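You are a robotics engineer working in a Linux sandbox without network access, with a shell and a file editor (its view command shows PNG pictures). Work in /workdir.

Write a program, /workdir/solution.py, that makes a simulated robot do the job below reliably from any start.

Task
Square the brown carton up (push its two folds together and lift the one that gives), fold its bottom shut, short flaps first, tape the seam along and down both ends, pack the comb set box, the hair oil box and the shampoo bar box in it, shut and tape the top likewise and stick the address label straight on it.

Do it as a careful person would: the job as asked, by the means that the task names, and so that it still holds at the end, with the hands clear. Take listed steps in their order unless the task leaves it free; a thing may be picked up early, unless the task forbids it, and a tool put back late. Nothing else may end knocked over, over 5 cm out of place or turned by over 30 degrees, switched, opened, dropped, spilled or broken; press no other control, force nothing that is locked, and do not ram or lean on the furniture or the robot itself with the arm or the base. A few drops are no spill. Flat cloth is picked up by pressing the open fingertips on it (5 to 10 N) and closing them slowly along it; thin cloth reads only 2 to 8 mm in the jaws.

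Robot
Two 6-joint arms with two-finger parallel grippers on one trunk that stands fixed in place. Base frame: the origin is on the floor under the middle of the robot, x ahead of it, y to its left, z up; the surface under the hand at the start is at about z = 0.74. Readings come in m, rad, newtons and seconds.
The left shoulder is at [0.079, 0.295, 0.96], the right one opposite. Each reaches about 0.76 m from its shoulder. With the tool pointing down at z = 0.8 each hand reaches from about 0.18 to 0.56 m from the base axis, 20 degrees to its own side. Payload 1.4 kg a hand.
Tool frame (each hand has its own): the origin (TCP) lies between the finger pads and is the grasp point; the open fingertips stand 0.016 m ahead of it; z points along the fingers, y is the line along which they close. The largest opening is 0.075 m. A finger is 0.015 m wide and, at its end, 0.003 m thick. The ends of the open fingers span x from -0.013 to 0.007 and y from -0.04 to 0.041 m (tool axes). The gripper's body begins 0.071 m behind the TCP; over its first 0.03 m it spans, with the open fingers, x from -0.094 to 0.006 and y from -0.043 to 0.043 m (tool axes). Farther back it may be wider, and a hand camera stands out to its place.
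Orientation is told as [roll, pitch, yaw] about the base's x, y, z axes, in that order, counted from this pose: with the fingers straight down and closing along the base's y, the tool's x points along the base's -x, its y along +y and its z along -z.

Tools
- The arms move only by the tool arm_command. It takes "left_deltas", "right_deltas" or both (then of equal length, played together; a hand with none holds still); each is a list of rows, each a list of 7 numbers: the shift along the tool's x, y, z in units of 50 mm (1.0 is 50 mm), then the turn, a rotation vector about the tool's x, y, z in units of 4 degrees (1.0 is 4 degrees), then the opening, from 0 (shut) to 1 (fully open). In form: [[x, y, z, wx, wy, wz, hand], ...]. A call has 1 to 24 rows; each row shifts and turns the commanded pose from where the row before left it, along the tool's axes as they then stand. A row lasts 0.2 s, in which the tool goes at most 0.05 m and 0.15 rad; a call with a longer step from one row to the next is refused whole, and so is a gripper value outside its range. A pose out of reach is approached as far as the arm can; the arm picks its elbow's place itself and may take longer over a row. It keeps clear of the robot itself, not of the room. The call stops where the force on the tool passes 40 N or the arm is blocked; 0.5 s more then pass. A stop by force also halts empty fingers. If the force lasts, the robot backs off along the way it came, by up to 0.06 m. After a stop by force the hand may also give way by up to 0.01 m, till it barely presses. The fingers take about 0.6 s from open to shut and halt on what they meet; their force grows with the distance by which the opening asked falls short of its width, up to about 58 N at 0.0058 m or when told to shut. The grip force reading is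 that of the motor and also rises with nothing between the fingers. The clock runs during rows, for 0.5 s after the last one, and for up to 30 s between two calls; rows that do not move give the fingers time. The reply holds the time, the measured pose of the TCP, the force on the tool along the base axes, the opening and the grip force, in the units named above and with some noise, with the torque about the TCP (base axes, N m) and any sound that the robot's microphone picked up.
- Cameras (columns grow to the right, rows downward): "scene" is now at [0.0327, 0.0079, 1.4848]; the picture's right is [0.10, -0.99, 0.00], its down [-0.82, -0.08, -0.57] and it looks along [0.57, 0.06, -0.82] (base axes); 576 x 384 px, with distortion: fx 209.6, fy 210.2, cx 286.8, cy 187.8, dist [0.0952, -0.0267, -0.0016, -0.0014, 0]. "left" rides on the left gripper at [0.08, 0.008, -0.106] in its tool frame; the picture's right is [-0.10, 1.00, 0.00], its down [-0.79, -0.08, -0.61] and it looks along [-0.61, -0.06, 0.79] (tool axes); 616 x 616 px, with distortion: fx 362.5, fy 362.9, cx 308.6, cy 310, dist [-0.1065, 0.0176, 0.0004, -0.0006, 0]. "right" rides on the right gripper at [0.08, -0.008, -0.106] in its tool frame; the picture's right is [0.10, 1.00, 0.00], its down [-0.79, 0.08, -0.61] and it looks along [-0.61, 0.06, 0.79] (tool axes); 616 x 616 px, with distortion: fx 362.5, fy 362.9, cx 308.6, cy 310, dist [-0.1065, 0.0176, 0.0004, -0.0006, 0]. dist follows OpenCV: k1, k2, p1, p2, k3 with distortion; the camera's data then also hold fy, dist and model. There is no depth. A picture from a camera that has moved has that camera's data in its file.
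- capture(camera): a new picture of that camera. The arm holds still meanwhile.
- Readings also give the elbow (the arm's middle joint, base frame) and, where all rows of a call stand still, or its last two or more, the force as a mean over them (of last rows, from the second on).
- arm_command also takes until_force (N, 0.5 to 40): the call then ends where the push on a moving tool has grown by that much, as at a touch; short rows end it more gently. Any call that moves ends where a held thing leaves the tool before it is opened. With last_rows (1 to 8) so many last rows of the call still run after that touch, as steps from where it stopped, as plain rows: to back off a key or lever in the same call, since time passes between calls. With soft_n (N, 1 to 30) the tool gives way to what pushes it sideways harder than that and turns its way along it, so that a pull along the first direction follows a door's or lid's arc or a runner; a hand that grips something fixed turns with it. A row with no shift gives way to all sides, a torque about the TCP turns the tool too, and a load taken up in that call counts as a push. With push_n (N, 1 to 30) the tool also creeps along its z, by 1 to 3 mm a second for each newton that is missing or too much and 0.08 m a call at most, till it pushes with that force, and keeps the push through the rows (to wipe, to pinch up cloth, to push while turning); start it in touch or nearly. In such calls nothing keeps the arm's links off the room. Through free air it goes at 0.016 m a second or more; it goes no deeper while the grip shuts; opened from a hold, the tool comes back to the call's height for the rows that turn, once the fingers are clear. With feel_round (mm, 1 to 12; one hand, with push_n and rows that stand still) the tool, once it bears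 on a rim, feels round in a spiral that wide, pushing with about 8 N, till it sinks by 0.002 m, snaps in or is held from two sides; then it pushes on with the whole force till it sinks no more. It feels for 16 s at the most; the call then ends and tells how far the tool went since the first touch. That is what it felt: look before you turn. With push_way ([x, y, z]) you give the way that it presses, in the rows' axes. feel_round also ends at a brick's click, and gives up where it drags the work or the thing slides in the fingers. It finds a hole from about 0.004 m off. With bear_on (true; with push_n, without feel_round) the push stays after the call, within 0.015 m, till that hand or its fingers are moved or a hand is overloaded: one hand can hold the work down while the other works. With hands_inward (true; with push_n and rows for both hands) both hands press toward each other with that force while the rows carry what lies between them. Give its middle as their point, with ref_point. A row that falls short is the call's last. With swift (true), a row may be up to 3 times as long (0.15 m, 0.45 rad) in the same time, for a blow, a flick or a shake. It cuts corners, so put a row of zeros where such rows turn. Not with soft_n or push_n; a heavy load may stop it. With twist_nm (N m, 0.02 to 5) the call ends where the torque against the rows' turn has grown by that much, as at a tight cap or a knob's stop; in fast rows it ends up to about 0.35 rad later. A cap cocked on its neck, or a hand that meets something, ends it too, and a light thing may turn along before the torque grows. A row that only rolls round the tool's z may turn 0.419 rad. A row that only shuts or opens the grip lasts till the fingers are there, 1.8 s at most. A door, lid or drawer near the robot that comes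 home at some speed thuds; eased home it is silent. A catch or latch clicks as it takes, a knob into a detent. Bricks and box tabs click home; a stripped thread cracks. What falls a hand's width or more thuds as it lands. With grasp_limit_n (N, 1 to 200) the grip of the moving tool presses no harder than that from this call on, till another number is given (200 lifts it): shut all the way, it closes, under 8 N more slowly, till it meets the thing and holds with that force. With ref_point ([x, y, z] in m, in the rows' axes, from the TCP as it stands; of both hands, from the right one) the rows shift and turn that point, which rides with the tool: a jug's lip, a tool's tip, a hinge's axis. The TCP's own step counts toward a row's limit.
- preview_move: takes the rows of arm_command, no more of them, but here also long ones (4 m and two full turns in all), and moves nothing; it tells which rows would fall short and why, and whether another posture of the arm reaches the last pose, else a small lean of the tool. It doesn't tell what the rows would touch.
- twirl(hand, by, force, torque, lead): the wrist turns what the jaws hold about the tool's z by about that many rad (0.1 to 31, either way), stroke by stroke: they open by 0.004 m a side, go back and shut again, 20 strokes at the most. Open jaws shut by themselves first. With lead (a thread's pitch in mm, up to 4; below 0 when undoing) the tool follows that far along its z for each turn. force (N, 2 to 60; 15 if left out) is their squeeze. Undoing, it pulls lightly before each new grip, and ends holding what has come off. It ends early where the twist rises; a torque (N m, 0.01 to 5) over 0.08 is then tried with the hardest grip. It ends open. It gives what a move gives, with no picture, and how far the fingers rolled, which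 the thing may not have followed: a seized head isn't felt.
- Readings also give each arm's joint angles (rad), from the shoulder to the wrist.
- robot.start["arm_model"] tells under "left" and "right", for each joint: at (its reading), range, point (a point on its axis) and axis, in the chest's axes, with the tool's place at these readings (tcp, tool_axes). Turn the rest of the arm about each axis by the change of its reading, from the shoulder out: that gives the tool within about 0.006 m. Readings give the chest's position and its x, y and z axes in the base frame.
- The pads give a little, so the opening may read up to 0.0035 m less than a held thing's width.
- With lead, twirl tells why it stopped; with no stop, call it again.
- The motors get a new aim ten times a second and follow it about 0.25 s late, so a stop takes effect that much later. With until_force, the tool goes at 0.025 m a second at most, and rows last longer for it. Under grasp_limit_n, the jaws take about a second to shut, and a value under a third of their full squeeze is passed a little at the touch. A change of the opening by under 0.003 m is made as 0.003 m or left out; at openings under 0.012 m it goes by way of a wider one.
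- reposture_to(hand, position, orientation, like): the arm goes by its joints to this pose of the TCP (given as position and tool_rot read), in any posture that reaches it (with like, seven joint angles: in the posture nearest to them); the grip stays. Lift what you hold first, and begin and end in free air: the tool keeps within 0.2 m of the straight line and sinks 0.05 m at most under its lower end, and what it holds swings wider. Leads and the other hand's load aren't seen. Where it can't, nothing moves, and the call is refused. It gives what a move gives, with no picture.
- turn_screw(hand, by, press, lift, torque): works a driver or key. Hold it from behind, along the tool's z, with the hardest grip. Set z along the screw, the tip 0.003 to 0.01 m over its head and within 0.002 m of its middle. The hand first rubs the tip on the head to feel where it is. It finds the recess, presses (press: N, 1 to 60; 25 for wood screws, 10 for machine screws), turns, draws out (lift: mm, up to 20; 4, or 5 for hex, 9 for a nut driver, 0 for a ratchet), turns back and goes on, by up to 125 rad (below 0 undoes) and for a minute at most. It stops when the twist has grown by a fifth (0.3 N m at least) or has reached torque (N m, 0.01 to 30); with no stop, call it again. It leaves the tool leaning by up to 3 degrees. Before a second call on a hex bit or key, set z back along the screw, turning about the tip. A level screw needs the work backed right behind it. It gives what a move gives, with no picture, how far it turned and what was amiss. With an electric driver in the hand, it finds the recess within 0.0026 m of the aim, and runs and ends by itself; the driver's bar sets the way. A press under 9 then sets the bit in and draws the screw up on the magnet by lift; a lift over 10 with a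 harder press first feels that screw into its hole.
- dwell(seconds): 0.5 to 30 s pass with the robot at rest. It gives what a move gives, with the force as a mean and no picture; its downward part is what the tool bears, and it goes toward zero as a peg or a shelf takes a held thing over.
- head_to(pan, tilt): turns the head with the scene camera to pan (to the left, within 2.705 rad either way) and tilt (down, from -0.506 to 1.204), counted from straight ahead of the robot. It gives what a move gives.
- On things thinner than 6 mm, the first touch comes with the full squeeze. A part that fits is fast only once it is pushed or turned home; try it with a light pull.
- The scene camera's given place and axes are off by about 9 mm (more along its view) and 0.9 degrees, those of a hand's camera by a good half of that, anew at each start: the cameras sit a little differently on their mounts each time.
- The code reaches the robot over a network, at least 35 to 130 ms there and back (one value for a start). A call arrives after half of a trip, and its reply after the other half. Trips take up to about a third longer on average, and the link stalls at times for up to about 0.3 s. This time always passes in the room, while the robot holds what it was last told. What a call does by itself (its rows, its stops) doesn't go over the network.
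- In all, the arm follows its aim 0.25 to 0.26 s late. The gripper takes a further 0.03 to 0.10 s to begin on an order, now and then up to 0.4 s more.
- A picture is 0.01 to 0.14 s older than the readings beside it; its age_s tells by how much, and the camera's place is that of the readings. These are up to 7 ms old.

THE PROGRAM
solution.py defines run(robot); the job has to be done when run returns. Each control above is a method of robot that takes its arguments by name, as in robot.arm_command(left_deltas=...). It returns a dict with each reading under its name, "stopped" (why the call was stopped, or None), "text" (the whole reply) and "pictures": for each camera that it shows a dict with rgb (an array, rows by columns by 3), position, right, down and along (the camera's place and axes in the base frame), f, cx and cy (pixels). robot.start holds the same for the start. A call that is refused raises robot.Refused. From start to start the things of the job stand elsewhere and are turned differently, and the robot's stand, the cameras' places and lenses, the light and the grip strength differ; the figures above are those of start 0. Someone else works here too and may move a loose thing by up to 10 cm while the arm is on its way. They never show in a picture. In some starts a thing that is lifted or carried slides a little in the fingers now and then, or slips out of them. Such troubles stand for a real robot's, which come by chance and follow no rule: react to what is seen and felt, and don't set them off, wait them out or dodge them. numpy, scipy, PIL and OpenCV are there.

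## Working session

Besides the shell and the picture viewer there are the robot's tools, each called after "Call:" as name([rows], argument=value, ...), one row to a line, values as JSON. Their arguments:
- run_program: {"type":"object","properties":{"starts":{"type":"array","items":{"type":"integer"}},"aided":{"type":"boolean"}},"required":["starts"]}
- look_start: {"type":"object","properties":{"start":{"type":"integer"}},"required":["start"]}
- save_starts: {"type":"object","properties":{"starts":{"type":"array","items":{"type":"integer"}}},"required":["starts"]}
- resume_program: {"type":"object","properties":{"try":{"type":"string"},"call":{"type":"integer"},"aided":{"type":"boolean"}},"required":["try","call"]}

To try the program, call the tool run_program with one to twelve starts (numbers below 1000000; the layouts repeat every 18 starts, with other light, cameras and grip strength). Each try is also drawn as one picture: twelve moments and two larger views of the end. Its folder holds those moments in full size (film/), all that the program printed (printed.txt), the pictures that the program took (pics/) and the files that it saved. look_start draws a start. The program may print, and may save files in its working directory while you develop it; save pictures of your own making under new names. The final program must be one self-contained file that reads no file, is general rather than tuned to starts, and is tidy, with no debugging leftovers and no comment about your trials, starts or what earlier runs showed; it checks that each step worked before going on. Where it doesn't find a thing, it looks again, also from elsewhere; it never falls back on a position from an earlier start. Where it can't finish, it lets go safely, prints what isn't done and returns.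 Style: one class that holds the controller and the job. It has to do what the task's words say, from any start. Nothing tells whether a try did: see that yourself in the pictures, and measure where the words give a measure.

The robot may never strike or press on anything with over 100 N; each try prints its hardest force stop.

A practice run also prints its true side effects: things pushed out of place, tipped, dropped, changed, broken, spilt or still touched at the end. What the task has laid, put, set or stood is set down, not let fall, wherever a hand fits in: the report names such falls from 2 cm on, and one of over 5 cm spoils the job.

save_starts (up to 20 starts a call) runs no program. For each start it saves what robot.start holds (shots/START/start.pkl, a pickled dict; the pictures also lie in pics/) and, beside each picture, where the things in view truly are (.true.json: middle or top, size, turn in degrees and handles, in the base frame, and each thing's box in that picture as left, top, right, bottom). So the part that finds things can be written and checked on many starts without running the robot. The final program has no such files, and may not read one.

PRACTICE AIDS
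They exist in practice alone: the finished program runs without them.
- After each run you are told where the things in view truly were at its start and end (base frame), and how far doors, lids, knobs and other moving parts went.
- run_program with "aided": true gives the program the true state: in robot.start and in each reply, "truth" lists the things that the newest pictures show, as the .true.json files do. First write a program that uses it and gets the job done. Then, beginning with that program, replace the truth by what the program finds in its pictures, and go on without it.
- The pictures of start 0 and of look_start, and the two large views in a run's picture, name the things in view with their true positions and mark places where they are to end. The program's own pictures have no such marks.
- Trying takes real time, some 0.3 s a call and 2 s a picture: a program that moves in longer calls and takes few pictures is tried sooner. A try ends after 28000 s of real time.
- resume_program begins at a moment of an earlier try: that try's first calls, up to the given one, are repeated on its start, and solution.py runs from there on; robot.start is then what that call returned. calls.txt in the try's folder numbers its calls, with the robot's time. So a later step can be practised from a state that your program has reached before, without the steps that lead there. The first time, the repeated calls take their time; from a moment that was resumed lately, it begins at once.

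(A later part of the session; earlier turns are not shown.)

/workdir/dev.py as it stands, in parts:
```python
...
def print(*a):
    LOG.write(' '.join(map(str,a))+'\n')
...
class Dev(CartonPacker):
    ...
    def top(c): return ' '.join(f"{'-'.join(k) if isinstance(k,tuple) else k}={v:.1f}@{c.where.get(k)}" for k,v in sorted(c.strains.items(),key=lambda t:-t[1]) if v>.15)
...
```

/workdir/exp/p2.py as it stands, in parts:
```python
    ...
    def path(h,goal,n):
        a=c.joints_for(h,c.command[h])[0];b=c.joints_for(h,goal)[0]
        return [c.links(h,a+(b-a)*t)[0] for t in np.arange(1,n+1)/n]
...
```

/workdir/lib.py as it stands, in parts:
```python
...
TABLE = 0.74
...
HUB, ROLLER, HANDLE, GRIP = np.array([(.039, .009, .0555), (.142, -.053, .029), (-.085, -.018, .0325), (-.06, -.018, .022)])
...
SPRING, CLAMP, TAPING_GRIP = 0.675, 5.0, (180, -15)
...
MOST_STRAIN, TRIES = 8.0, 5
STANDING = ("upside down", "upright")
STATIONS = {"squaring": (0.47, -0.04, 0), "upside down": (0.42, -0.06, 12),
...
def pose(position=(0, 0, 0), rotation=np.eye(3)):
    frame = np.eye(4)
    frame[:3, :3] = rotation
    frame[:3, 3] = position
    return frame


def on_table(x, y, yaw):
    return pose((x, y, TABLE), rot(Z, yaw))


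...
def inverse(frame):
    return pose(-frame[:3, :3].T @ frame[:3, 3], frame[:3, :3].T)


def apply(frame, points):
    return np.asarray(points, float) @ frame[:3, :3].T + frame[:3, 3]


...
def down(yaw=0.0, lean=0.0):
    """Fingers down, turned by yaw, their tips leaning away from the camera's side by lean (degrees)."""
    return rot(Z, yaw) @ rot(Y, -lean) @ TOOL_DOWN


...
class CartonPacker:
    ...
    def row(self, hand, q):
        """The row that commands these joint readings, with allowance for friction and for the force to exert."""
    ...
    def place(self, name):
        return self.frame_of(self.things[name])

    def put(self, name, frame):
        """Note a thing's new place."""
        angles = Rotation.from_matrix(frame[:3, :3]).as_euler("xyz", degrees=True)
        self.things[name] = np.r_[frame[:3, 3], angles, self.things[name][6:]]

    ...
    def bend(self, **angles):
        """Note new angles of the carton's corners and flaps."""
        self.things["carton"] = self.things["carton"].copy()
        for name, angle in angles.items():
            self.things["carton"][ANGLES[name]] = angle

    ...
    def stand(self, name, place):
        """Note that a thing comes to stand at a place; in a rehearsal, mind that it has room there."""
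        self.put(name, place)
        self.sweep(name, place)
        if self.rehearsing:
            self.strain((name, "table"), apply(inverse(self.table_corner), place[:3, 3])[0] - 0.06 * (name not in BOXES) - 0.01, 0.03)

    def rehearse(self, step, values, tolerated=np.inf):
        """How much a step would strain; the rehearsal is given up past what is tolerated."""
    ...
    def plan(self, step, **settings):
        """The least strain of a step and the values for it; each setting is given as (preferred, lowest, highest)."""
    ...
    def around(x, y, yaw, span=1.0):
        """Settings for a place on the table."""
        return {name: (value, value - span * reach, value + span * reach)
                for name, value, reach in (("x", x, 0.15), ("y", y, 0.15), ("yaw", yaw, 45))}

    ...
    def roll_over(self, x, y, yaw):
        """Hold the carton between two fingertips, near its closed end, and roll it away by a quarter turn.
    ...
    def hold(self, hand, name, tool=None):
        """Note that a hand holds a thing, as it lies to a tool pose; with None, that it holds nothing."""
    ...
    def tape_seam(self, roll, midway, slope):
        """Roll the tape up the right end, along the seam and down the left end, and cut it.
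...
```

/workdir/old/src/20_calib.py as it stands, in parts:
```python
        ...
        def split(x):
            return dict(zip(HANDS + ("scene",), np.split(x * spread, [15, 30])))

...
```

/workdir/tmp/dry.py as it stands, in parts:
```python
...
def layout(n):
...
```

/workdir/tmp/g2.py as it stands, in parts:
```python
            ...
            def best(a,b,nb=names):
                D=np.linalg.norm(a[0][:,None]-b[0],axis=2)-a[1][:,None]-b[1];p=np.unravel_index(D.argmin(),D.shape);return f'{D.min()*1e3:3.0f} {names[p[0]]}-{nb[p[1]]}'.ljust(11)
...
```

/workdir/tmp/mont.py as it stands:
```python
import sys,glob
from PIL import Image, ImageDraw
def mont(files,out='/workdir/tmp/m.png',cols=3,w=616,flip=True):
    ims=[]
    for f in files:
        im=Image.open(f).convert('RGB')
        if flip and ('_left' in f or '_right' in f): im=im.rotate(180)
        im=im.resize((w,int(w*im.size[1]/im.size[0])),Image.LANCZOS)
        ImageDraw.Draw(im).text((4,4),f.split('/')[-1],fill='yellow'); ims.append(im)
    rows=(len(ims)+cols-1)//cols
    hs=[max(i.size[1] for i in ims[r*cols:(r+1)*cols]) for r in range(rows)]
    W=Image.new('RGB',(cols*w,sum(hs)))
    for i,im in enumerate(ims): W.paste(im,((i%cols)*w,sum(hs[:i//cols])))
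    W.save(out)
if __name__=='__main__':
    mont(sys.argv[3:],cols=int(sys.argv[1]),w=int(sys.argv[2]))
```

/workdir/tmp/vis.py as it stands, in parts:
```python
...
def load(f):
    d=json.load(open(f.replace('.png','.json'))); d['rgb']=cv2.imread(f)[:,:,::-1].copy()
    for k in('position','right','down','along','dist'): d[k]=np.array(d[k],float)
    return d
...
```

```bash
cd /workdir && cat tmp/dry_a.txt | cut -c1-220 | head -40; echo; cat tmp/dry_b.txt | cut -c1-220 | head -40; ls shots/4/pics shots/17/pics; python3 - <<'E'
import pickle,numpy as np
np.set_printoptions(precision=3,suppress=True,linewidth=200)
for n in (4,17):
    d=pickle.load(open(f'tmp/lay_{n}.pkl','rb'))
    print(n);
    for k,v in d['things'].items(): print('  ',k,v[:6])
    for k,(f,s) in d['fixtures'].items(): print('  ',k,f[:3,3],np.degrees(np.arctan2(f[1,0],f[0,0])).round(0),np.array(s))
    print('  corner',d['table_corner'][:3,3])
E
```

```text
LAYOUT 4 [ 0.444  0.286 56.299] gun [ 0.744  0.015 48.061]
   turn 761.54 {'x': 0.53, 'y': -0.38, 'yaw': 47.0, 'lean': 40.0} right-reach=666.5@take_gun+6 gun-table=95.0@lay+11 1s
     station whole 405.11 [ 0.506  0.068 22.897] right-reach=373.1@slide_flat+12 carton-table=28.5@stand_up+18 left-comb set box=3.5@slide_flat+16 26s
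   slide_flat 376.75 {'x': 0.507, 'y': 0.069, 'yaw': 23.0, 'along': -0.09, 'tilt': 10.0, 'lean': 35.0} right-reach=373.1@slide_flat+12 left-comb set box=3.5@slide_flat+16 2s
   stand_up 3.25 {'x': 0.495, 'y': 0.015, 'yaw': 4.0, 'swing': 50.0} carton-table=3.3@stand_up+18 2s
     station whole 7.12 [ 0.436  0.051 28.149] carton-table=6.0@slide_standing+11 right-reach=1.1@shut_near+17 49s
   slide_standing 4.73 {'x': 0.442, 'y': 0.057, 'yaw': 28.0, 'left': -1.0, 'right': 44.0} carton-table=4.7@slide_standing+11 2s
   bend_flap('left', 46) 0.85 {'along': 0.02, 'tilt': 34.0} right-reach=0.9@bend_flap+8 0s
     station shut_near 0.93 [ 0.516  0.036 12.   ] carton-table=0.7@slide_standing+11 4s
   slide_standing 0.50 {'x': 0.518, 'y': 0.038, 'yaw': 12.0, 'left': -0.213, 'right': 45.0} carton-table=0.5@slide_standing+11 3s
     station armed 14.34 [ 0.412  0.03  55.467] carton-table=12.4@slide_standing+11 arms=2.0@lead+1 23s
   slide_standing 10.47 {'x': 0.418, 'y': 0.036, 'yaw': 55.0, 'left': 1.0, 'right': 60.0} carton-table=10.5@slide_standing+11 3s
   tape_seam 4.07 {'midway': -0.045, 'slope': 89.0} arms=4.1@lead+1 2s
   lay('right',) 58.19 {'x': 0.575, 'y': -0.335, 'yaw': 49.0} gun-table=58.2@lay+11 0s
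   roll 19.55 {'x': 0.464, 'y': 0.04, 'yaw': 12.0} carton-table=19.6@roll_over+23 5s
   roll 2.41 {'x': 0.483, 'y': 0.04, 'yaw': 9.0} carton-table=2.4@roll_over+23 2s
     station take_box('comb set box',) 5.48 [0.506 0.083 5.761]  3s
     station drawn 12.21 [0.488 0.098 3.589]  4s
     station drawn 3.50 [0.523 0.063 6.731]  5s
     station drawn 3.50 [0.523 0.063 6.731]  5s
   slide [0.498 0.096 0.557]
   whole 2.72 {'along': 0.001, 'lean': 24.0, 'tilt': 7.0} left-hair oil box=1.5@take_box+12 left-body=1.3@take_box+12 1s
     station whole 5.85 [ 0.49   0.015 15.619] carton-table=3.7@slide_standing+11 left-reach=2.0@bend_flap+17 67s
   slide_standing 2.74 {'x': 0.496, 'y': 0.021, 'yaw': 16.0, 'left': 0.0, 'right': 45.0} carton-table=2.7@slide_standing+11 2s
   slide_standing 2.74 {'x': 0.496, 'y': 0.021, 'yaw': 16.0, 'left': 0.0, 'right': 45.0} carton-table=2.7@slide_standing+11 2s
   slide [ 0.547  0.016 29.057]
     station shut_near 1.77 [0.521 0.015 7.431] carton-table=1.3@slide_standing+11 9s
   slide_standing 1.00 {'x': 0.525, 'y': 0.018, 'yaw': 7.0, 'left': 2.0, 'right': 51.0} carton-table=1.0@slide_standing+11 2s
   shut_near 18.15 {'tilt': 83.0} left-reach=18.1@bend_flap+22 2s
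     station armed 13.28 [ 0.444  0.02  49.884] carton-table=8.8@slide_standing+11 arms=4.4@lead+1 27s
   slide_standing 7.29 {'x': 0.449, 'y': 0.026, 'yaw': 49.0, 'left': -11.0, 'right': 60.0} carton-table=7.3@slide_standing+11 3s
   tape_seam 6.92 {'midway': -0.045, 'slope': 89.0} arms=6.9@lead+1 2s
   lay('right',) 30.36 {'x': 0.62, 'y': -0.29, 'yaw': 55.0} gun-table=30.4@lay+11 0s
   move_gun 316.36 {'x': 0.729, 'y': -0.0, 'yaw': 44.0, 'lean': 40.0} right-reach=316.1@lay+14 gun-cloth 4=0.3@lay+11 1s
     station whole 9.72 [ 0.444  0.013 37.613] carton-table=9.7@slide_standing+11 13s
   slide_standing 8.00 {'x': 0.45, 'y': 0.019, 'yaw': 38.0, 'left': -5.0, 'right': 60.0} carton-table=8.0@slide_standing+11 2s
   whole 7.16 {'pitch': 28.0, 'swing': 10.0} right-reach=7.2@lay_label+26 2s
   401s

LAYOUT 17 [  0.386  -0.263 -32.23 ] gun [  0.107  -0.568 -35.436]
   turn 0.52 {'x': 0.252, 'y': -0.642, 'yaw': 39.0, 'lean': 4.0} gun-leaflet=0.4@lay+11 3s
     station whole 85.34 [  0.482  -0.134 -27.697] carton-shampoo bar box=44.0@stand_up+18 carton-hair oil box=15.8@slide_flat+10 right-body=12.1@slide_flat+18 right-gun=4.6@slide_flat+16 left-hair oil box=3.1@slide_flat
   open_up(133,) 5.51 {'along': -0.02, 'tilt': 25.0, 'lean': 2.0, 'pitch': 61.0, 'swing': 35.0} left-body=1.8@press+1 right-gun=1.5@open_up+28 right-body=1.2@open_up+28 carton-shampoo bar box=0.7@open_up+39 carton-feeder
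   stand_up 2.10 {'x': 0.413, 'y': -0.056, 'yaw': 34.0, 'swing': 14.0} carton-hair oil box=1.0@stand_up+18 carton-table=0.7@stand_up+18 carton-shampoo bar box=0.4@stand_up+18 3s
     station whole 3.84 [ 0.378 -0.067 20.643] carton-table=1.9@slide_standing+11 carton-hair oil box=1.0@slide_standing+9 carton-shampoo bar box=0.9@slide_standing+9 31s
   slide_standing 3.72 {'x': 0.379, 'y': -0.066, 'yaw': 21.0, 'left': 0.0, 'right': 45.0} carton-table=1.9@slide_standing+11 carton-hair oil box=1.0@slide_standing+9 carton-shampoo bar box=0.8@slide_standing+9 2s
     station armed 1.64 [ 0.348 -0.161 32.885] carton-hair oil box=1.0@slide_standing+9 right-body=0.4@lead+1 carton-shampoo bar box=0.2@slide_standing+9 21s
   slide_standing 1.18 {'x': 0.347, 'y': -0.161, 'yaw': 33.0, 'left': 1.0, 'right': 45.0} carton-hair oil box=1.0@slide_standing+9 carton-shampoo bar box=0.2@slide_standing+9 1s
   roll 29.17 {'x': 0.362, 'y': -0.052, 'yaw': 16.0} carton-table=11.3@roll_over+23 carton-hair oil box=7.8@roll_over+19 carton-comb set box=6.7@roll_over+19 carton-shampoo bar box=2.0@roll_over+19 carton-trunk=1.4@roll_
     station take_box('comb set box',) 1.71 [ 0.368 -0.14  11.333]  2s
     station drawn 1.99 [ 0.364 -0.14   7.991]  4s
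     station drawn 1142.14 [ 0.36  -0.138  8.262] left-reach=1142.1@draw_box+8 11s
     station whole 7.16 [ 0.351 -0.071 -4.69 ] carton-table=3.6@slide_standing+11 left-reach=2.5@take_box+12 left-carton=0.9@take_box+12 carton-hair oil box=0.2@slide_standing+9 16s
   slide_standing 2.90 {'x': 0.355, 'y': -0.077, 'yaw': -5.0, 'left': 0.619, 'right': 32.0} carton-table=2.7@slide_standing+11 carton-hair oil box=0.2@slide_standing+9 2s
     station take_box('hair oil box',) 663.15 [ 0.415 -0.052 38.022] left-reach=650.3@take_box+18 left-carton=8.6@take_box+18 carton-hair oil box=2.6@slide_standing+9 carton-table=0.8@slide_standing+11 carton-shampoo bar
     station drawn 67.62 [ 0.42 -0.04 33.8 ] left-reach=55.1@take_box+18 left-carton=3.8@draw_box+11 carton-comb set box=2.6@slide_standing+9 carton-hair oil box=2.6@slide_standing+9 carton-table=1.2@slide_standing+11 ha
     station drawn 5397.71 [ 0.344 -0.16  16.288]  3s
     station drawn 67.62 [ 0.42 -0.04 33.8 ] left-reach=55.1@take_box+18 left-carton=3.8@draw_box+11 carton-comb set box=2.6@slide_standing+9 carton-hair oil box=2.6@slide_standing+9 carton-table=1.2@slide_standing+11 ha
   slide_standing 4.52 {'x': 0.415, 'y': -0.046, 'yaw': 34.0, 'left': -7.0, 'right': 31.0} carton-hair oil box=2.6@slide_standing+9 carton-table=1.1@slide_standing+11 carton-comb set box=0.4@slide_standing+9 carton-shamp
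     station whole 66.96 [ 0.436 -0.017 24.338] left-reach=57.0@take_box+18 left-carton=3.3@take_box+10 carton-comb set box=2.6@slide_standing+9 carton-hair oil box=2.6@slide_standing+9 carton-table=1.6@slide_standing+11
   slide_standing 6.48 {'x': 0.439, 'y': -0.02, 'yaw': 25.0, 'left': -3.0, 'right': 44.0} carton-comb set box=2.6@slide_standing+9 carton-hair oil box=2.6@slide_standing+9 carton-table=1.3@slide_standing+11 2s
   whole 59.25 {'along': -0.015, 'lean': 15.0, 'tilt': 0.0} left-reach=57.1@take_box+18 left-carton=2.2@take_box+10 0s
     station take_box('comb set box',) 5.06 [ 0.397 -0.083 43.47 ] carton-comb set box=2.6@slide_standing+9 left-reach=1.7@take_box+12 carton-shampoo bar box=0.5@slide_standing+11 carton-table=0.3@slide_standing+11 9s
     station drawn 5.26 [ 0.393 -0.084 44.109] carton-comb set box=2.6@slide_standing+9 left-reach=1.9@take_box+12 carton-table=0.4@slide_standing+11 carton-shampoo bar box=0.3@slide_standing+11 17s
     station drawn 1144.69 [ 0.319 -0.135 37.188] left-reach=1142.1@draw_box+8 carton-table=1.1@slide_standing+11 carton-shampoo bar box=0.7@slide_standing+9 carton-comb set box=0.5@slide_standing+9 12s
     station whole 11.73 [ 0.34  -0.061  7.382] carton-table=5.7@slide_standing+11 carton-comb set box=2.6@slide_standing+9 left-reach=2.6@take_box+8 left-carton=0.7@stow_box+17 carton-shampoo bar box=0.2@slide_standing+
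   slide_standing 7.60 {'x': 0.346, 'y': -0.065, 'yaw': 8.0, 'left': 0.192, 'right': 47.0} carton-table=4.6@slide_standing+11 carton-comb set box=2.6@slide_standing+9 carton-shampoo bar box=0.4@slide_standing+9 2s
   whole 5.06 {'along': -0.012, 'lean': 10.0, 'tilt': 0.0} left-reach=4.5@take_box+18 left-carton=0.5@stow_box+17 1s
     station take_box('shampoo bar box',) 2587.27 [ 0.44   0.047 22.371] left-reach=2579.1@take_box+18 carton-table=7.5@slide_standing+11 left-carton=0.6@take_box+12 10s
     station drawn 1001.61 [  0.332  -0.138 -36.4  ] carton-table=0.5@slide_standing+11 5s
     station drawn 9643.76 [ 0.312 -0.19  12.555] left-reach=9643.1@draw_box+8 shampoo bar box-feeder=0.6@draw_box+13 13s
     station drawn 1001.61 [  0.332  -0.138 -36.4  ] carton-table=0.5@slide_standing+11 6s
     station whole 979.82 [  0.445  -0.116 -16.338] left-reach=972.3@take_box+18 left-carton=5.0@take_box+18 carton-shampoo bar box=2.6@slide_standing+9 11s
   whole 977.50 {'along': -0.015, 'lean': 6.0, 'tilt': 0.0} left-reach=972.3@take_box+18 left-carton=5.2@take_box+18 0s
   NO WAY left take_box+8 {'carton': array([ 0.202, -0.032, -0.032])} 0.16 -2.95 14s
Trouble in trying to pack the shampoo bar box: the left arm finds no free way.
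   FAILED in pack the shampoo bar box gave up
   382s
shots/17/pics:
000_left.json
000_left.png
000_left.true.json
000_right.json
000_right.png
000_right.true.json
000_scene.json
000_scene.png
000_scene.true.json

shots/4/pics:
000_left.json
000_left.png
000_left.true.json
000_right.json
000_right.png
000_right.true.json
000_scene.json
000_scene.png
000_scene.true.json
4
   carton [ 0.444  0.286  0.74   0.     0.    56.299]
   gun [ 0.744  0.015  0.74   0.     0.    48.061]
   label [ 0.365  0.573  0.815  0.     0.    57.146]
   comb set box [ 0.22   0.336  0.753  0.     0.    45.043]
   hair oil box [ 0.225  0.447  0.76   0.     0.    44.832]
   shampoo bar box [ 0.302  0.492  0.756  0.     0.    22.991]
   feeder [0.379 0.594 0.777] 57.0 [0.118 0.12  0.074]
   table [1.386 0.451 0.64 ] 42.0 [2.02 2.   0.2 ]
   wall [-0.093  0.6    0.74 ] 42.0 [4.  0.2 2. ]
   leaflet [0.761 0.466 0.863] 62.0 [0.09  0.44  0.285]
   cloth 4 [ 0.916 -0.098  0.74 ] 77.0 [0.165 0.201 0.07 ]
  corner [-0.026  0.525  0.74 ]
17
   carton [  0.386  -0.263   0.74    0.      0.    -32.23 ]
   gun [  0.107  -0.568   0.74    0.      0.    -35.436]
   label [  0.674  -0.159   0.815   0.      0.    -47.931]
   comb set box [  0.534   0.077   0.753   0.      0.    -55.526]
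   hair oil box [  0.518  -0.073   0.76    0.      0.    -40.5  ]
   shampoo bar box [  0.551  -0.154   0.756   0.      0.    -60.972]
   feeder [ 0.691 -0.178  0.777] -48.0 [0.118 0.12  0.074]
   table [ 0.553 -1.191  0.64 ] -47.0 [2.02 2.   0.2 ]
   wall [0.675 0.291 0.74 ] -47.0 [4.  0.2 2. ]
   leaflet [ 0.61  -0.598  0.863] -61.0 [0.09  0.44  0.285]
   cloth 4 [ 0.021 -0.747  0.74 ] 45.0 [0.139 0.221 0.07 ]
  corner [0.602 0.222 0.74 ]
```

```bash
cd /workdir && python3 tmp/mont.py 2 760 shots/4/pics/000_scene.png shots/17/pics/000_scene.png
```

```text
(no output)
```

View /workdir/tmp/m.png

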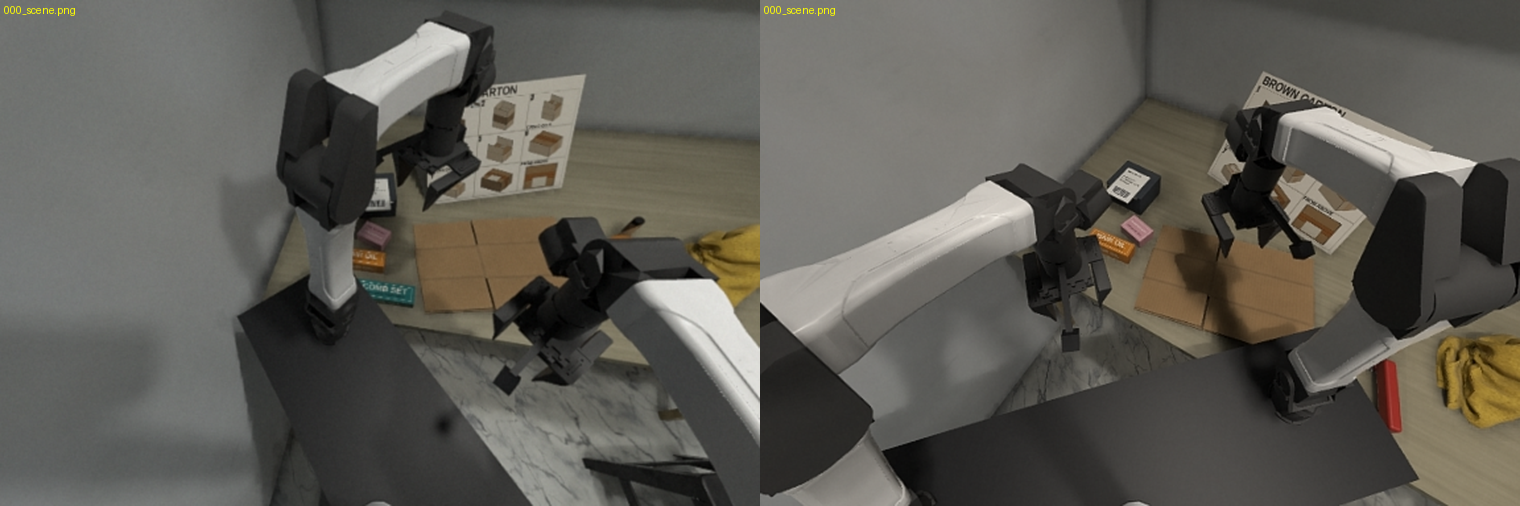

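```bash
cd /workdir && cat > tmp/scan4.py <<'E'
import sys;sys.path.insert(0,'/workdir/tmp');from dry import *
P=functools.partial
def setup(n,mirror):
    c=layout(n)
    tc=c.table_corner
    c.things={k:v for k,v in c.things.items() if k in('carton','gun')};c.things['gun'][:2]=(2,2)
    c.fixtures={'table':c.fixtures['table']}
    c.fixtures['table']=pose((0,0,TABLE-.1)),(4,4,.2)
    c.table_corner=pose((-2,0,TABLE))
    return c,tc
def steps(c):
    short={"along": (0.01, 0, 0.02), "tilt": (28, 18, 34)};near={"tilt": (76, 68, 85)}
    def far(): return {"tilt": (50 if c.stance == "upright" else 70, 35, 85), "lean": (15, 10, 28)}
    def armed(**v):
        c.hold("right", "gun", c.place("gun") @ pose(GRIP, down(*TAPING_GRIP)));c.tape_seam(6.5,**v)
    sl={"midway": (-0.045, -0.07, -0.03), "slope": (89, 84, 100)}
    out=[]
    for st in STANDING:
        out+=[(st,'bendL',{},P(c.bend_flap,'left',46),short),(st,'bendR',{},P(c.bend_flap,'right',46),short),(st,'near',dict(left=26,right=26),c.shut_near,near),
          (st,'far',dict(left=90,right=90,near=45),c.shut_far,{"tilt": (50 if st == "upright" else 70, 35, 85), "lean": (15, 10, 28)}),(st,'tape',dict(left=90,right=90,near=45,far=45),armed,sl)]
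    def roll(**k):
        x,y,yaw=c.things['carton'][[0,1,5]];c.roll_over(x,y,yaw);c.roll_over(x,y,yaw)
    out.append(('upside down','roll',dict(left=90,right=90,near=90,far=90),roll,{}))
    return out
n=int(sys.argv[1]);mirror=int(sys.argv[2]);edge=float(sys.argv[3])
c,tc=setup(n,mirror)
for st,name,ang,step,sett in steps(c):
    if len(sys.argv)>4 and name not in sys.argv[4].split(','): continue
    c.stance=st;c.things['carton'][6:]=(90,0,0,0,0);c.bend(**ang)
    def there(u,yaw,**v):
        p=apply(tc,(edge,u,0));c.put('carton',on_table(p[0],p[1]*(1-2*mirror),yaw));step(**v)
    u0=apply(inverse(tc),(.47,0.07*(1 if n==4 else -1),TABLE))[1];best=(1e9,)
    for y0 in ((48,25,70) if name=='tape' else (10,35,-15)):
        s,v=c.plan(there,u=(u0,u0-.2,u0+.2),yaw=(y0,y0-60,y0+60),**sett)
        if s<best[0]: best=(s,v,top(c))
        if s<.5: break
    s,v,t=best;p=apply(tc,(edge,v.pop('u'),0))
    print(st,name,round(s,1),p[:2],{k:round(x,2) for k,x in v.items()},t,flush=True)
E
(python3 -u tmp/scan4.py 4 0 0.07 > tmp/s40.txt 2>&1 &) ; python3 -u tmp/scan4.py 4 1 0.07 > tmp/s41.txt 2>&1; sleep 20; cat tmp/s40.txt; echo; cat tmp/s41.txt
```

```text
upside down bendL 0 [0.475 0.073] {'yaw': 49.37, 'along': 0.01, 'tilt': 31.35} 
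upside down bendR 0 [0.477 0.071] {'yaw': 25.41, 'along': 0.01, 'tilt': 31.29} 
upside down near 0.1 [0.524 0.019] {'yaw': 12.04, 'tilt': 81.77} 
upside down far 0 [0.474 0.074] {'yaw': 10.0, 'tilt': 70.0, 'lean': 15.0} 
upside down tape 13.0 [0.475 0.073] {'yaw': 55.27, 'midway': -0.04, 'slope': 89.02} arms=12.5@lead+1 right-reach=0.4@tape_seam+26
upright bendL 0 [0.476 0.072] {'yaw': 39.02, 'along': 0.01, 'tilt': 28.55} 
upright bendR 0 [0.466 0.083] {'yaw': 25.91, 'along': 0.01, 'tilt': 28.31} 
upright near 0.3 [0.473 0.076] {'yaw': 16.22, 'tilt': 84.32} left-reach=0.3@bend_flap+17
upright far 0.0 [ 0.547 -0.006] {'yaw': 11.54, 'tilt': 55.12, 'lean': 15.58} 

upside down bendL 0 [0.432 0.121] {'yaw': 8.15, 'along': 0.01, 'tilt': 30.13} 
upside down bendR 0 [0.474 0.074] {'yaw': 10.0, 'along': 0.01, 'tilt': 28.0} 
upside down near 0 [0.474 0.074] {'yaw': 10.0, 'tilt': 76.0} 
upside down far 0 [0.474 0.074] {'yaw': 10.0, 'tilt': 70.0, 'lean': 15.0} 
upside down tape 0.0 [0.46 0.09] {'yaw': 49.58, 'midway': -0.05, 'slope': 91.77} 
upright bendL 0 [0.474 0.074] {'yaw': 10.0, 'along': 0.01, 'tilt': 28.0} 
upright bendR 0 [0.474 0.074] {'yaw': 10.0, 'along': 0.01, 'tilt': 28.0} 
upright near 0 [0.474 0.074] {'yaw': 10.0, 'tilt': 76.0} 
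upright far 0 [0.467 0.082] {'yaw': 24.59, 'tilt': 40.84, 'lean': 14.54} 
upright tape 0.0 [0.479 0.069] {'yaw': 49.06, 'midway': -0.05, 'slope': 93.2} 
upside down roll 0 [0.423 0.131] {'yaw': 13.91} 
```

```bash
cd /workdir && sleep 45; cat tmp/s40.txt | tail -3
```

```text
upright far 0.0 [ 0.547 -0.006] {'yaw': 11.54, 'tilt': 55.12, 'lean': 15.58} 
upright tape 0.4 [0.517 0.027] {'yaw': 59.17, 'midway': -0.04, 'slope': 90.89} arms=0.4@lead+1
upside down roll 0 [0.423 0.131] {'yaw': 13.91} 
```

```bash
cd /workdir && cat > tmp/scan4b.py <<'E'
import sys;sys.argv=['x','4','0','0.07','none'];exec(open('/workdir/tmp/scan4.py').read())
def armed(**v):
    c.hold("right", "gun", c.place("gun") @ pose(GRIP, down(*TAPING_GRIP)));c.tape_seam(6.5,**v)
u0=apply(inverse(tc),(.47,0.07,TABLE))[1]
for st in STANDING:
  c.stance=st;c.things['carton'][6:]=(90,45,90,45,90)
  for edge in (.05,.07):
    print(st,edge)
    for u in u0+np.arange(-.14,.05,.03):
        p=apply(tc,(edge,u,0));row=[]
        for yaw in (30,40,50,55,60,65,70,80):
            c.put('carton',on_table(p[0],p[1],yaw));s=c.rehearse(armed,dict(midway=-.045,slope=89))
            row.append('/'.join(f"{(k if isinstance(k,str) else k[0][0]+k[1][0])[:2]}{min(v,99):.0f}" for k,v in c.strains.items() if v>.5) or 'ok')
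        print(p[:2],*[f'{r:16}' for r in row])
E
python3 -u tmp/scan4b.py
```

```text
upside down 0.05
[ 0.553 -0.043] lr99/ar30        lr99/ar24        lr99/ar2/rr98    lr99/ar1/rr99    lr78/ar1/rr99    lr18/ar1/rr99    lr27/ar1/rr99    lr71/ar1/rr99   
[ 0.533 -0.021] lr99/ar24        lr99/ar30        lr99/ar3/rr25    lr78/ar1/rr99    lr4/ar1/rr99     ar1/rr99         ar1/rr99         ar1/rr99        
[0.513 0.001] lr99/ar29/rr2    lr99/ar19        lr83/ar5         lr5/ar1/rr34     ar1/rr99         ar1/rr99         ar1/rr99         ar1/rr99        
[0.493 0.023] lr99/ar21/rr25   lr99/ar21        lr7/ar11         ar4/rr3          ar1/rr49         ar1/rr99         ar1/rr99         ar1/rr99        
[0.473 0.046] lr99/ar26/rr85   lr99/ar22        ar22             ar7              ar2/rr10         ar1/rr73         ar1/rr99         ar1/rr99        
[0.453 0.068] lr99/ar27/rr99   lr15/ar21        ar20             ar12             ar5              ar1/rr25         ar1/rr99         ar1/rr99        
[0.433 0.09 ] lr97/ar39/rr99   lr3/ar29/rr15    ar22             ar22             ar10             ar2/rr4          ar1/rr53         ar1/rr99        
upside down 0.07
[ 0.568 -0.03 ] lr99/ar35        lr99/ar20/rr11   lr99/ar6/rr99    lr99/ar1/rr99    lr99/ar1/rr99    lr35/ar1/rr99    lr37/ar1/rr99    lr81/ar1/rr99   
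[ 0.548 -0.008] lr99/ar33/rr7    lr99/ar22        lr99/ar6/rr85    lr99/ar1/rr99    lr35/ar1/rr99    ar1/rr99         ar1/rr99         lr2/ar1/rr99    
[0.528 0.014] lr99/ar26/rr35   lr99/ar24        lr99/ar9/rr23    lr40/ar1/rr99    ar1/rr99         ar1/rr99         ar1/rr99         ar1/rr99        
[0.508 0.037] lr99/ar22/rr92   lr99/ar29        lr50/ar13/rr1    ar6/rr37         ar1/rr99         ar1/rr99         ar1/rr99         ar1/rr99        
[0.488 0.059] lr99/ar26/rr99   lr99/ar20        lr1/ar25         ar12/rr6         ar5/rr59         ar1/rr99         ar1/rr99         ar1/rr99        
[0.468 0.081] lr99/ar29/rr99   lr72/ar23/rr11   ar19             ar15             ar10/rr19        ar3/rr95         ar1/rr99         ar1/rr99        
[0.448 0.104] lr99/ar31/rr99   lr16/ar24/rr64   ar20             ar22             ar15/rr2         ar5/rr45         ar1/rr99         ar1/rr99        
upright 0.05
[ 0.553 -0.043] lr99/ar37        lr99/ar23        lr99/ar3         lr76/ar1/rr5     lr3/ar1/rr68     ar1/rr99         ar1/rr99         ar1/rr99        
[ 0.533 -0.021] lr99/ar32        lr99/ar24        lr75/ar5         lr2/ar1          ar1/rr8          ar1/rr78         ar1/rr99         ar1/rr99        
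[0.513 0.001] lr99/ar38        lr99/ar20        lr3/ar9          ar1              ar1              ar1/rr14         ar1/rr96         ar1/rr99        
[0.493 0.023] lr99/ar30        lr82/ar21        ar14             ar4              ar1              ar1              ar1/rr26         ar1/rr99        
[0.473 0.046] lr99/ar32/rr3    lr6/ar30         ar20             ar7              ar1              ar1              ar1/rr1          ar1/rr99        
[0.453 0.068] lr78/ar33/rr57   ar34             ar17             ar13             ar4              ar1              ar1              ar1/rr78        
[0.433 0.09 ] lr12/ar34/rr99   ar31             ar16             ar22             ar9              ar2              ar1              ar1/rr28        
upright 0.07
[ 0.568 -0.03 ] lr99/ar42        lr99/ar22        lr99/ar5/rr1     lr99/ar1/rr45    lr31/ar1/rr99    ar1/rr99         ar1/rr99         ar1/rr99        
[ 0.548 -0.008] lr99/ar32        lr99/ar24        lr99/ar8         lr31/ar1/rr3     ar1/rr56         ar1/rr99         ar1/rr99         ar1/rr99        
[0.528 0.014] lr99/ar36        lr99/ar25        lr36/ar10        ar3              ar1/rr7          ar1/rr74         ar1/rr99         ar1/rr99        
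[0.508 0.037] lr99/ar32/rr1    lr99/ar27        ar19             ar7              ar1              ar1/rr16         ar1/rr99         ar1/rr99        
[0.488 0.059] lr99/ar32/rr43   lr50/ar31        ar24             ar12             ar4              ar1              ar1/rr34         ar1/rr99        
[0.468 0.081] lr99/ar33/rr99   lr1/ar37         ar21             ar13             ar7              ar1              ar1/rr5          ar1/rr99        
[0.448 0.104] lr51/ar32/rr99   ar31             ar18             ar20             ar15             ar4              ar1              ar1/rr99        
```

```bash
cd /workdir && python3 - <<'E'
import pickle,numpy as np
np.set_printoptions(precision=2,suppress=True,linewidth=250)
for n in range(18):
    d=pickle.load(open(f'tmp/lay_{n}.pkl','rb'));T=d['things']
    print(n,*[f"{k[:3]}({T[k][0]:.2f},{T[k][1]:.2f},{T[k][5]:.0f})" for k in T],'tab',round(np.degrees(np.arctan2(*d['table_corner'][1::-1,0]))),d['table_corner'][:2,3])
E
cat > tmp/scan17.py <<'E'
import sys;n_=sys.argv[1];sel=sys.argv[2].split(',');sys.argv=['x',n_,'0','0.07','none'];exec(open('/workdir/tmp/scan4.py').read())
c=layout(int(n_));c.things['gun'][[0,1,5]]=(.252,-.642,39)
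for st,name,ang,step,sett in steps(c):
    if name not in sel and sel!=['all']: continue
    c.stance=st;c.things['carton'][6:]=(90,0,0,0,0);c.bend(**ang)
    def there(x,y,yaw,**v):
        c.stand('carton',on_table(x,y,yaw));step(**v)
    best=(1e9,)
    for s0 in (((.36,-.16,35),(.36,-.12,48)) if name=='tape' else ((.38,-.14,0),(.36,-.18,-25),(.38,-.1,20))):
        s,v=c.plan(there,**c.around(*s0),**sett)
        if s<best[0]: best=(s,v,top(c))
        if s<.3: break
    s,v,t=best
    print(st,name,round(s,1),{k:round(x,3) for k,x in v.items()},t,flush=True)
E
(python3 -u tmp/scan17.py 17 tape,roll > tmp/s170.txt 2>&1 &) ; python3 -u tmp/scan17.py 17 bendL,bendR,near,far > tmp/s171.txt 2>&1; sleep 10; cat tmp/s170.txt; echo; cat tmp/s171.txt
```

```text
0 car(0.48,-0.04,1) gun(0.48,-0.41,1) lab(0.60,0.20,9) com(0.36,0.19,-1) hai(0.43,0.19,-6) sha(0.51,0.18,-0) tab 0 [0.26 0.43]
1 car(0.38,0.01,3) gun(0.44,-0.35,2) lab(0.55,0.23,-4) com(0.31,0.24,1) hai(0.38,0.22,4) sha(0.47,0.22,-9) tab 0 [0.22 0.48]
2 car(0.42,-0.03,12) gun(0.46,-0.38,6) lab(0.59,0.26,-1) com(0.33,0.21,2) hai(0.43,0.23,3) sha(0.51,0.23,12) tab 0 [0.26 0.48]
3 car(0.50,-0.04,-14) gun(0.49,-0.45,9) lab(0.60,0.21,-0) com(0.34,0.21,-0) hai(0.41,0.27,5) sha(0.50,0.21,0) tab 0 [0.26 0.43]
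4 car(0.44,0.29,56) gun(0.74,0.01,48) lab(0.36,0.57,57) com(0.22,0.34,45) hai(0.23,0.45,45) sha(0.30,0.49,23) tab 42 [-0.03  0.53]
5 car(0.45,-0.07,-8) gun(0.44,-0.43,7) lab(0.56,0.18,-10) com(0.30,0.17,-4) hai(0.37,0.20,2) sha(0.44,0.16,1) tab 0 [0.22 0.43]
6 car(0.49,0.01,8) gun(0.50,-0.37,11) lab(0.66,0.27,-14) com(0.36,0.28,6) hai(0.46,0.25,8) sha(0.56,0.23,-5) tab 0 [0.31 0.48]
7 car(0.48,-0.05,-4) gun(0.52,-0.42,-5) lab(0.64,0.19,1) com(0.38,0.28,0) hai(0.47,0.21,3) sha(0.55,0.17,17) tab 1 [0.3  0.43]
8 car(0.36,0.10,4) gun(0.38,-0.33,-16) lab(0.50,0.29,2) com(0.26,0.36,-3) hai(0.33,0.31,-3) sha(0.42,0.29,-3) tab 0 [0.17 0.53]
9 car(0.42,-0.05,5) gun(0.44,-0.41,14) lab(0.56,0.21,-16) com(0.28,0.20,22) hai(0.38,0.18,8) sha(0.46,0.18,-16) tab 0 [0.22 0.43]
10 car(0.33,-0.00,-5) gun(0.38,-0.40,27) lab(0.50,0.23,-1) com(0.23,0.25,-3) hai(0.34,0.32,-36) sha(0.37,0.18,-0) tab -1 [0.18 0.48]
11 car(0.36,-0.06,-10) gun(0.37,-0.43,6) lab(0.51,0.21,-22) com(0.24,0.24,-9) hai(0.33,0.18,-0) sha(0.41,0.18,1) tab 0 [0.17 0.43]
12 car(0.49,0.00,-9) gun(0.46,-0.37,9) lab(0.60,0.25,11) com(0.34,0.23,12) hai(0.42,0.26,0) sha(0.50,0.27,-11) tab 0 [0.26 0.48]
13 car(0.30,-0.06,-1) gun(0.32,-0.43,-2) lab(0.46,0.17,23) com(0.20,0.19,-6) hai(0.28,0.17,6) sha(0.35,0.20,5) tab -3 [0.18 0.44]
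14 car(0.48,-0.07,-21) gun(0.45,-0.46,9) lab(0.61,0.21,7) com(0.34,0.19,12) hai(0.44,0.19,2) sha(0.51,0.27,5) tab 0 [0.26 0.43]
15 car(0.34,0.02,10) gun(0.38,-0.35,-3) lab(0.51,0.25,1) com(0.25,0.25,6) hai(0.32,0.26,-7) sha(0.41,0.23,-9) tab 0 [0.17 0.48]
16 car(0.43,-0.04,8) gun(0.45,-0.45,-11) lab(0.56,0.18,-3) com(0.30,0.17,-3) hai(0.41,0.13,86) sha(0.44,0.22,34) tab 0 [0.22 0.43]
17 car(0.39,-0.26,-32) gun(0.11,-0.57,-35) lab(0.67,-0.16,-48) com(0.53,0.08,-56) hai(0.52,-0.07,-40) sha(0.55,-0.15,-61) tab -47 [0.6  0.22]
upside down tape 0.0 {'x': 0.373, 'y': -0.159, 'yaw': 38.3, 'midway': -0.046, 'slope': 93.232} 

upside down bendL 0 {'x': 0.341, 'y': -0.17, 'yaw': 3.969, 'along': 0.009, 'tilt': 26.806} 
upside down bendR 0 {'x': 0.364, 'y': -0.182, 'yaw': 5.112, 'along': 0.009, 'tilt': 29.916} 
upside down near 0 {'x': 0.339, 'y': -0.175, 'yaw': -5.884, 'tilt': 77.079} 
upside down far 0 {'x': 0.364, 'y': -0.182, 'yaw': 5.112, 'tilt': 67.471, 'lean': 17.156} 
upright bendL 0 {'x': 0.344, 'y': -0.168, 'yaw': 0.141, 'along': 0.01, 'tilt': 27.123} 
upright bendR 0 {'x': 0.344, 'y': -0.168, 'yaw': 0.141, 'along': 0.01, 'tilt': 27.123} 
upright near 0 {'x': 0.339, 'y': -0.175, 'yaw': -5.884, 'tilt': 77.079} 
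upright far 0 {'x': 0.356, 'y': -0.236, 'yaw': -6.414, 'tilt': 51.063, 'lean': 14.835} 
```

```bash
cd /workdir && sleep 30; cat tmp/s170.txt
```

```text
upside down tape 0.0 {'x': 0.373, 'y': -0.159, 'yaw': 38.3, 'midway': -0.046, 'slope': 93.232} 
upright tape 0.5 {'x': 0.372, 'y': -0.169, 'yaw': 33.434, 'midway': -0.047, 'slope': 91.912} right-body=0.5@lead+1
upside down roll 7.7 {'x': 0.38, 'y': -0.204, 'yaw': 13.207} carton-hair oil box=5.8@roll_over+19 carton-shampoo bar box=2.0@roll_over+19
```

```bash
cd /workdir && cp -r src old/src_088 && cat tmp/sub.py && ls runs/088_start20 | head -30
```

```text
def sub(p,*pairs):
    p='/workdir/'+p if not p.startswith('/') else p
    s=open(p).read()
    for a,b in zip(pairs[::2],pairs[1::2]):
        assert a in s,(p,a)
        s=s.replace(a,b)
    open(p,'w').write(s)
calls.txt
film
film.png
log.txt
mark_0.pkl
mark_1.pkl
mark_2.pkl
mark_3.pkl
mark_4.pkl
obs_103.pkl
obs_109.pkl
obs_123.pkl
obs_129.pkl
obs_152.pkl
obs_158.pkl
obs_170.pkl
obs_175.pkl
obs_200.pkl
obs_205.pkl
obs_227.pkl
obs_233.pkl
obs_244.pkl
obs_269.pkl
obs_274.pkl
obs_281.pkl
obs_307.pkl
obs_313.pkl
obs_326.pkl
obs_332.pkl
obs_338.pkl
```

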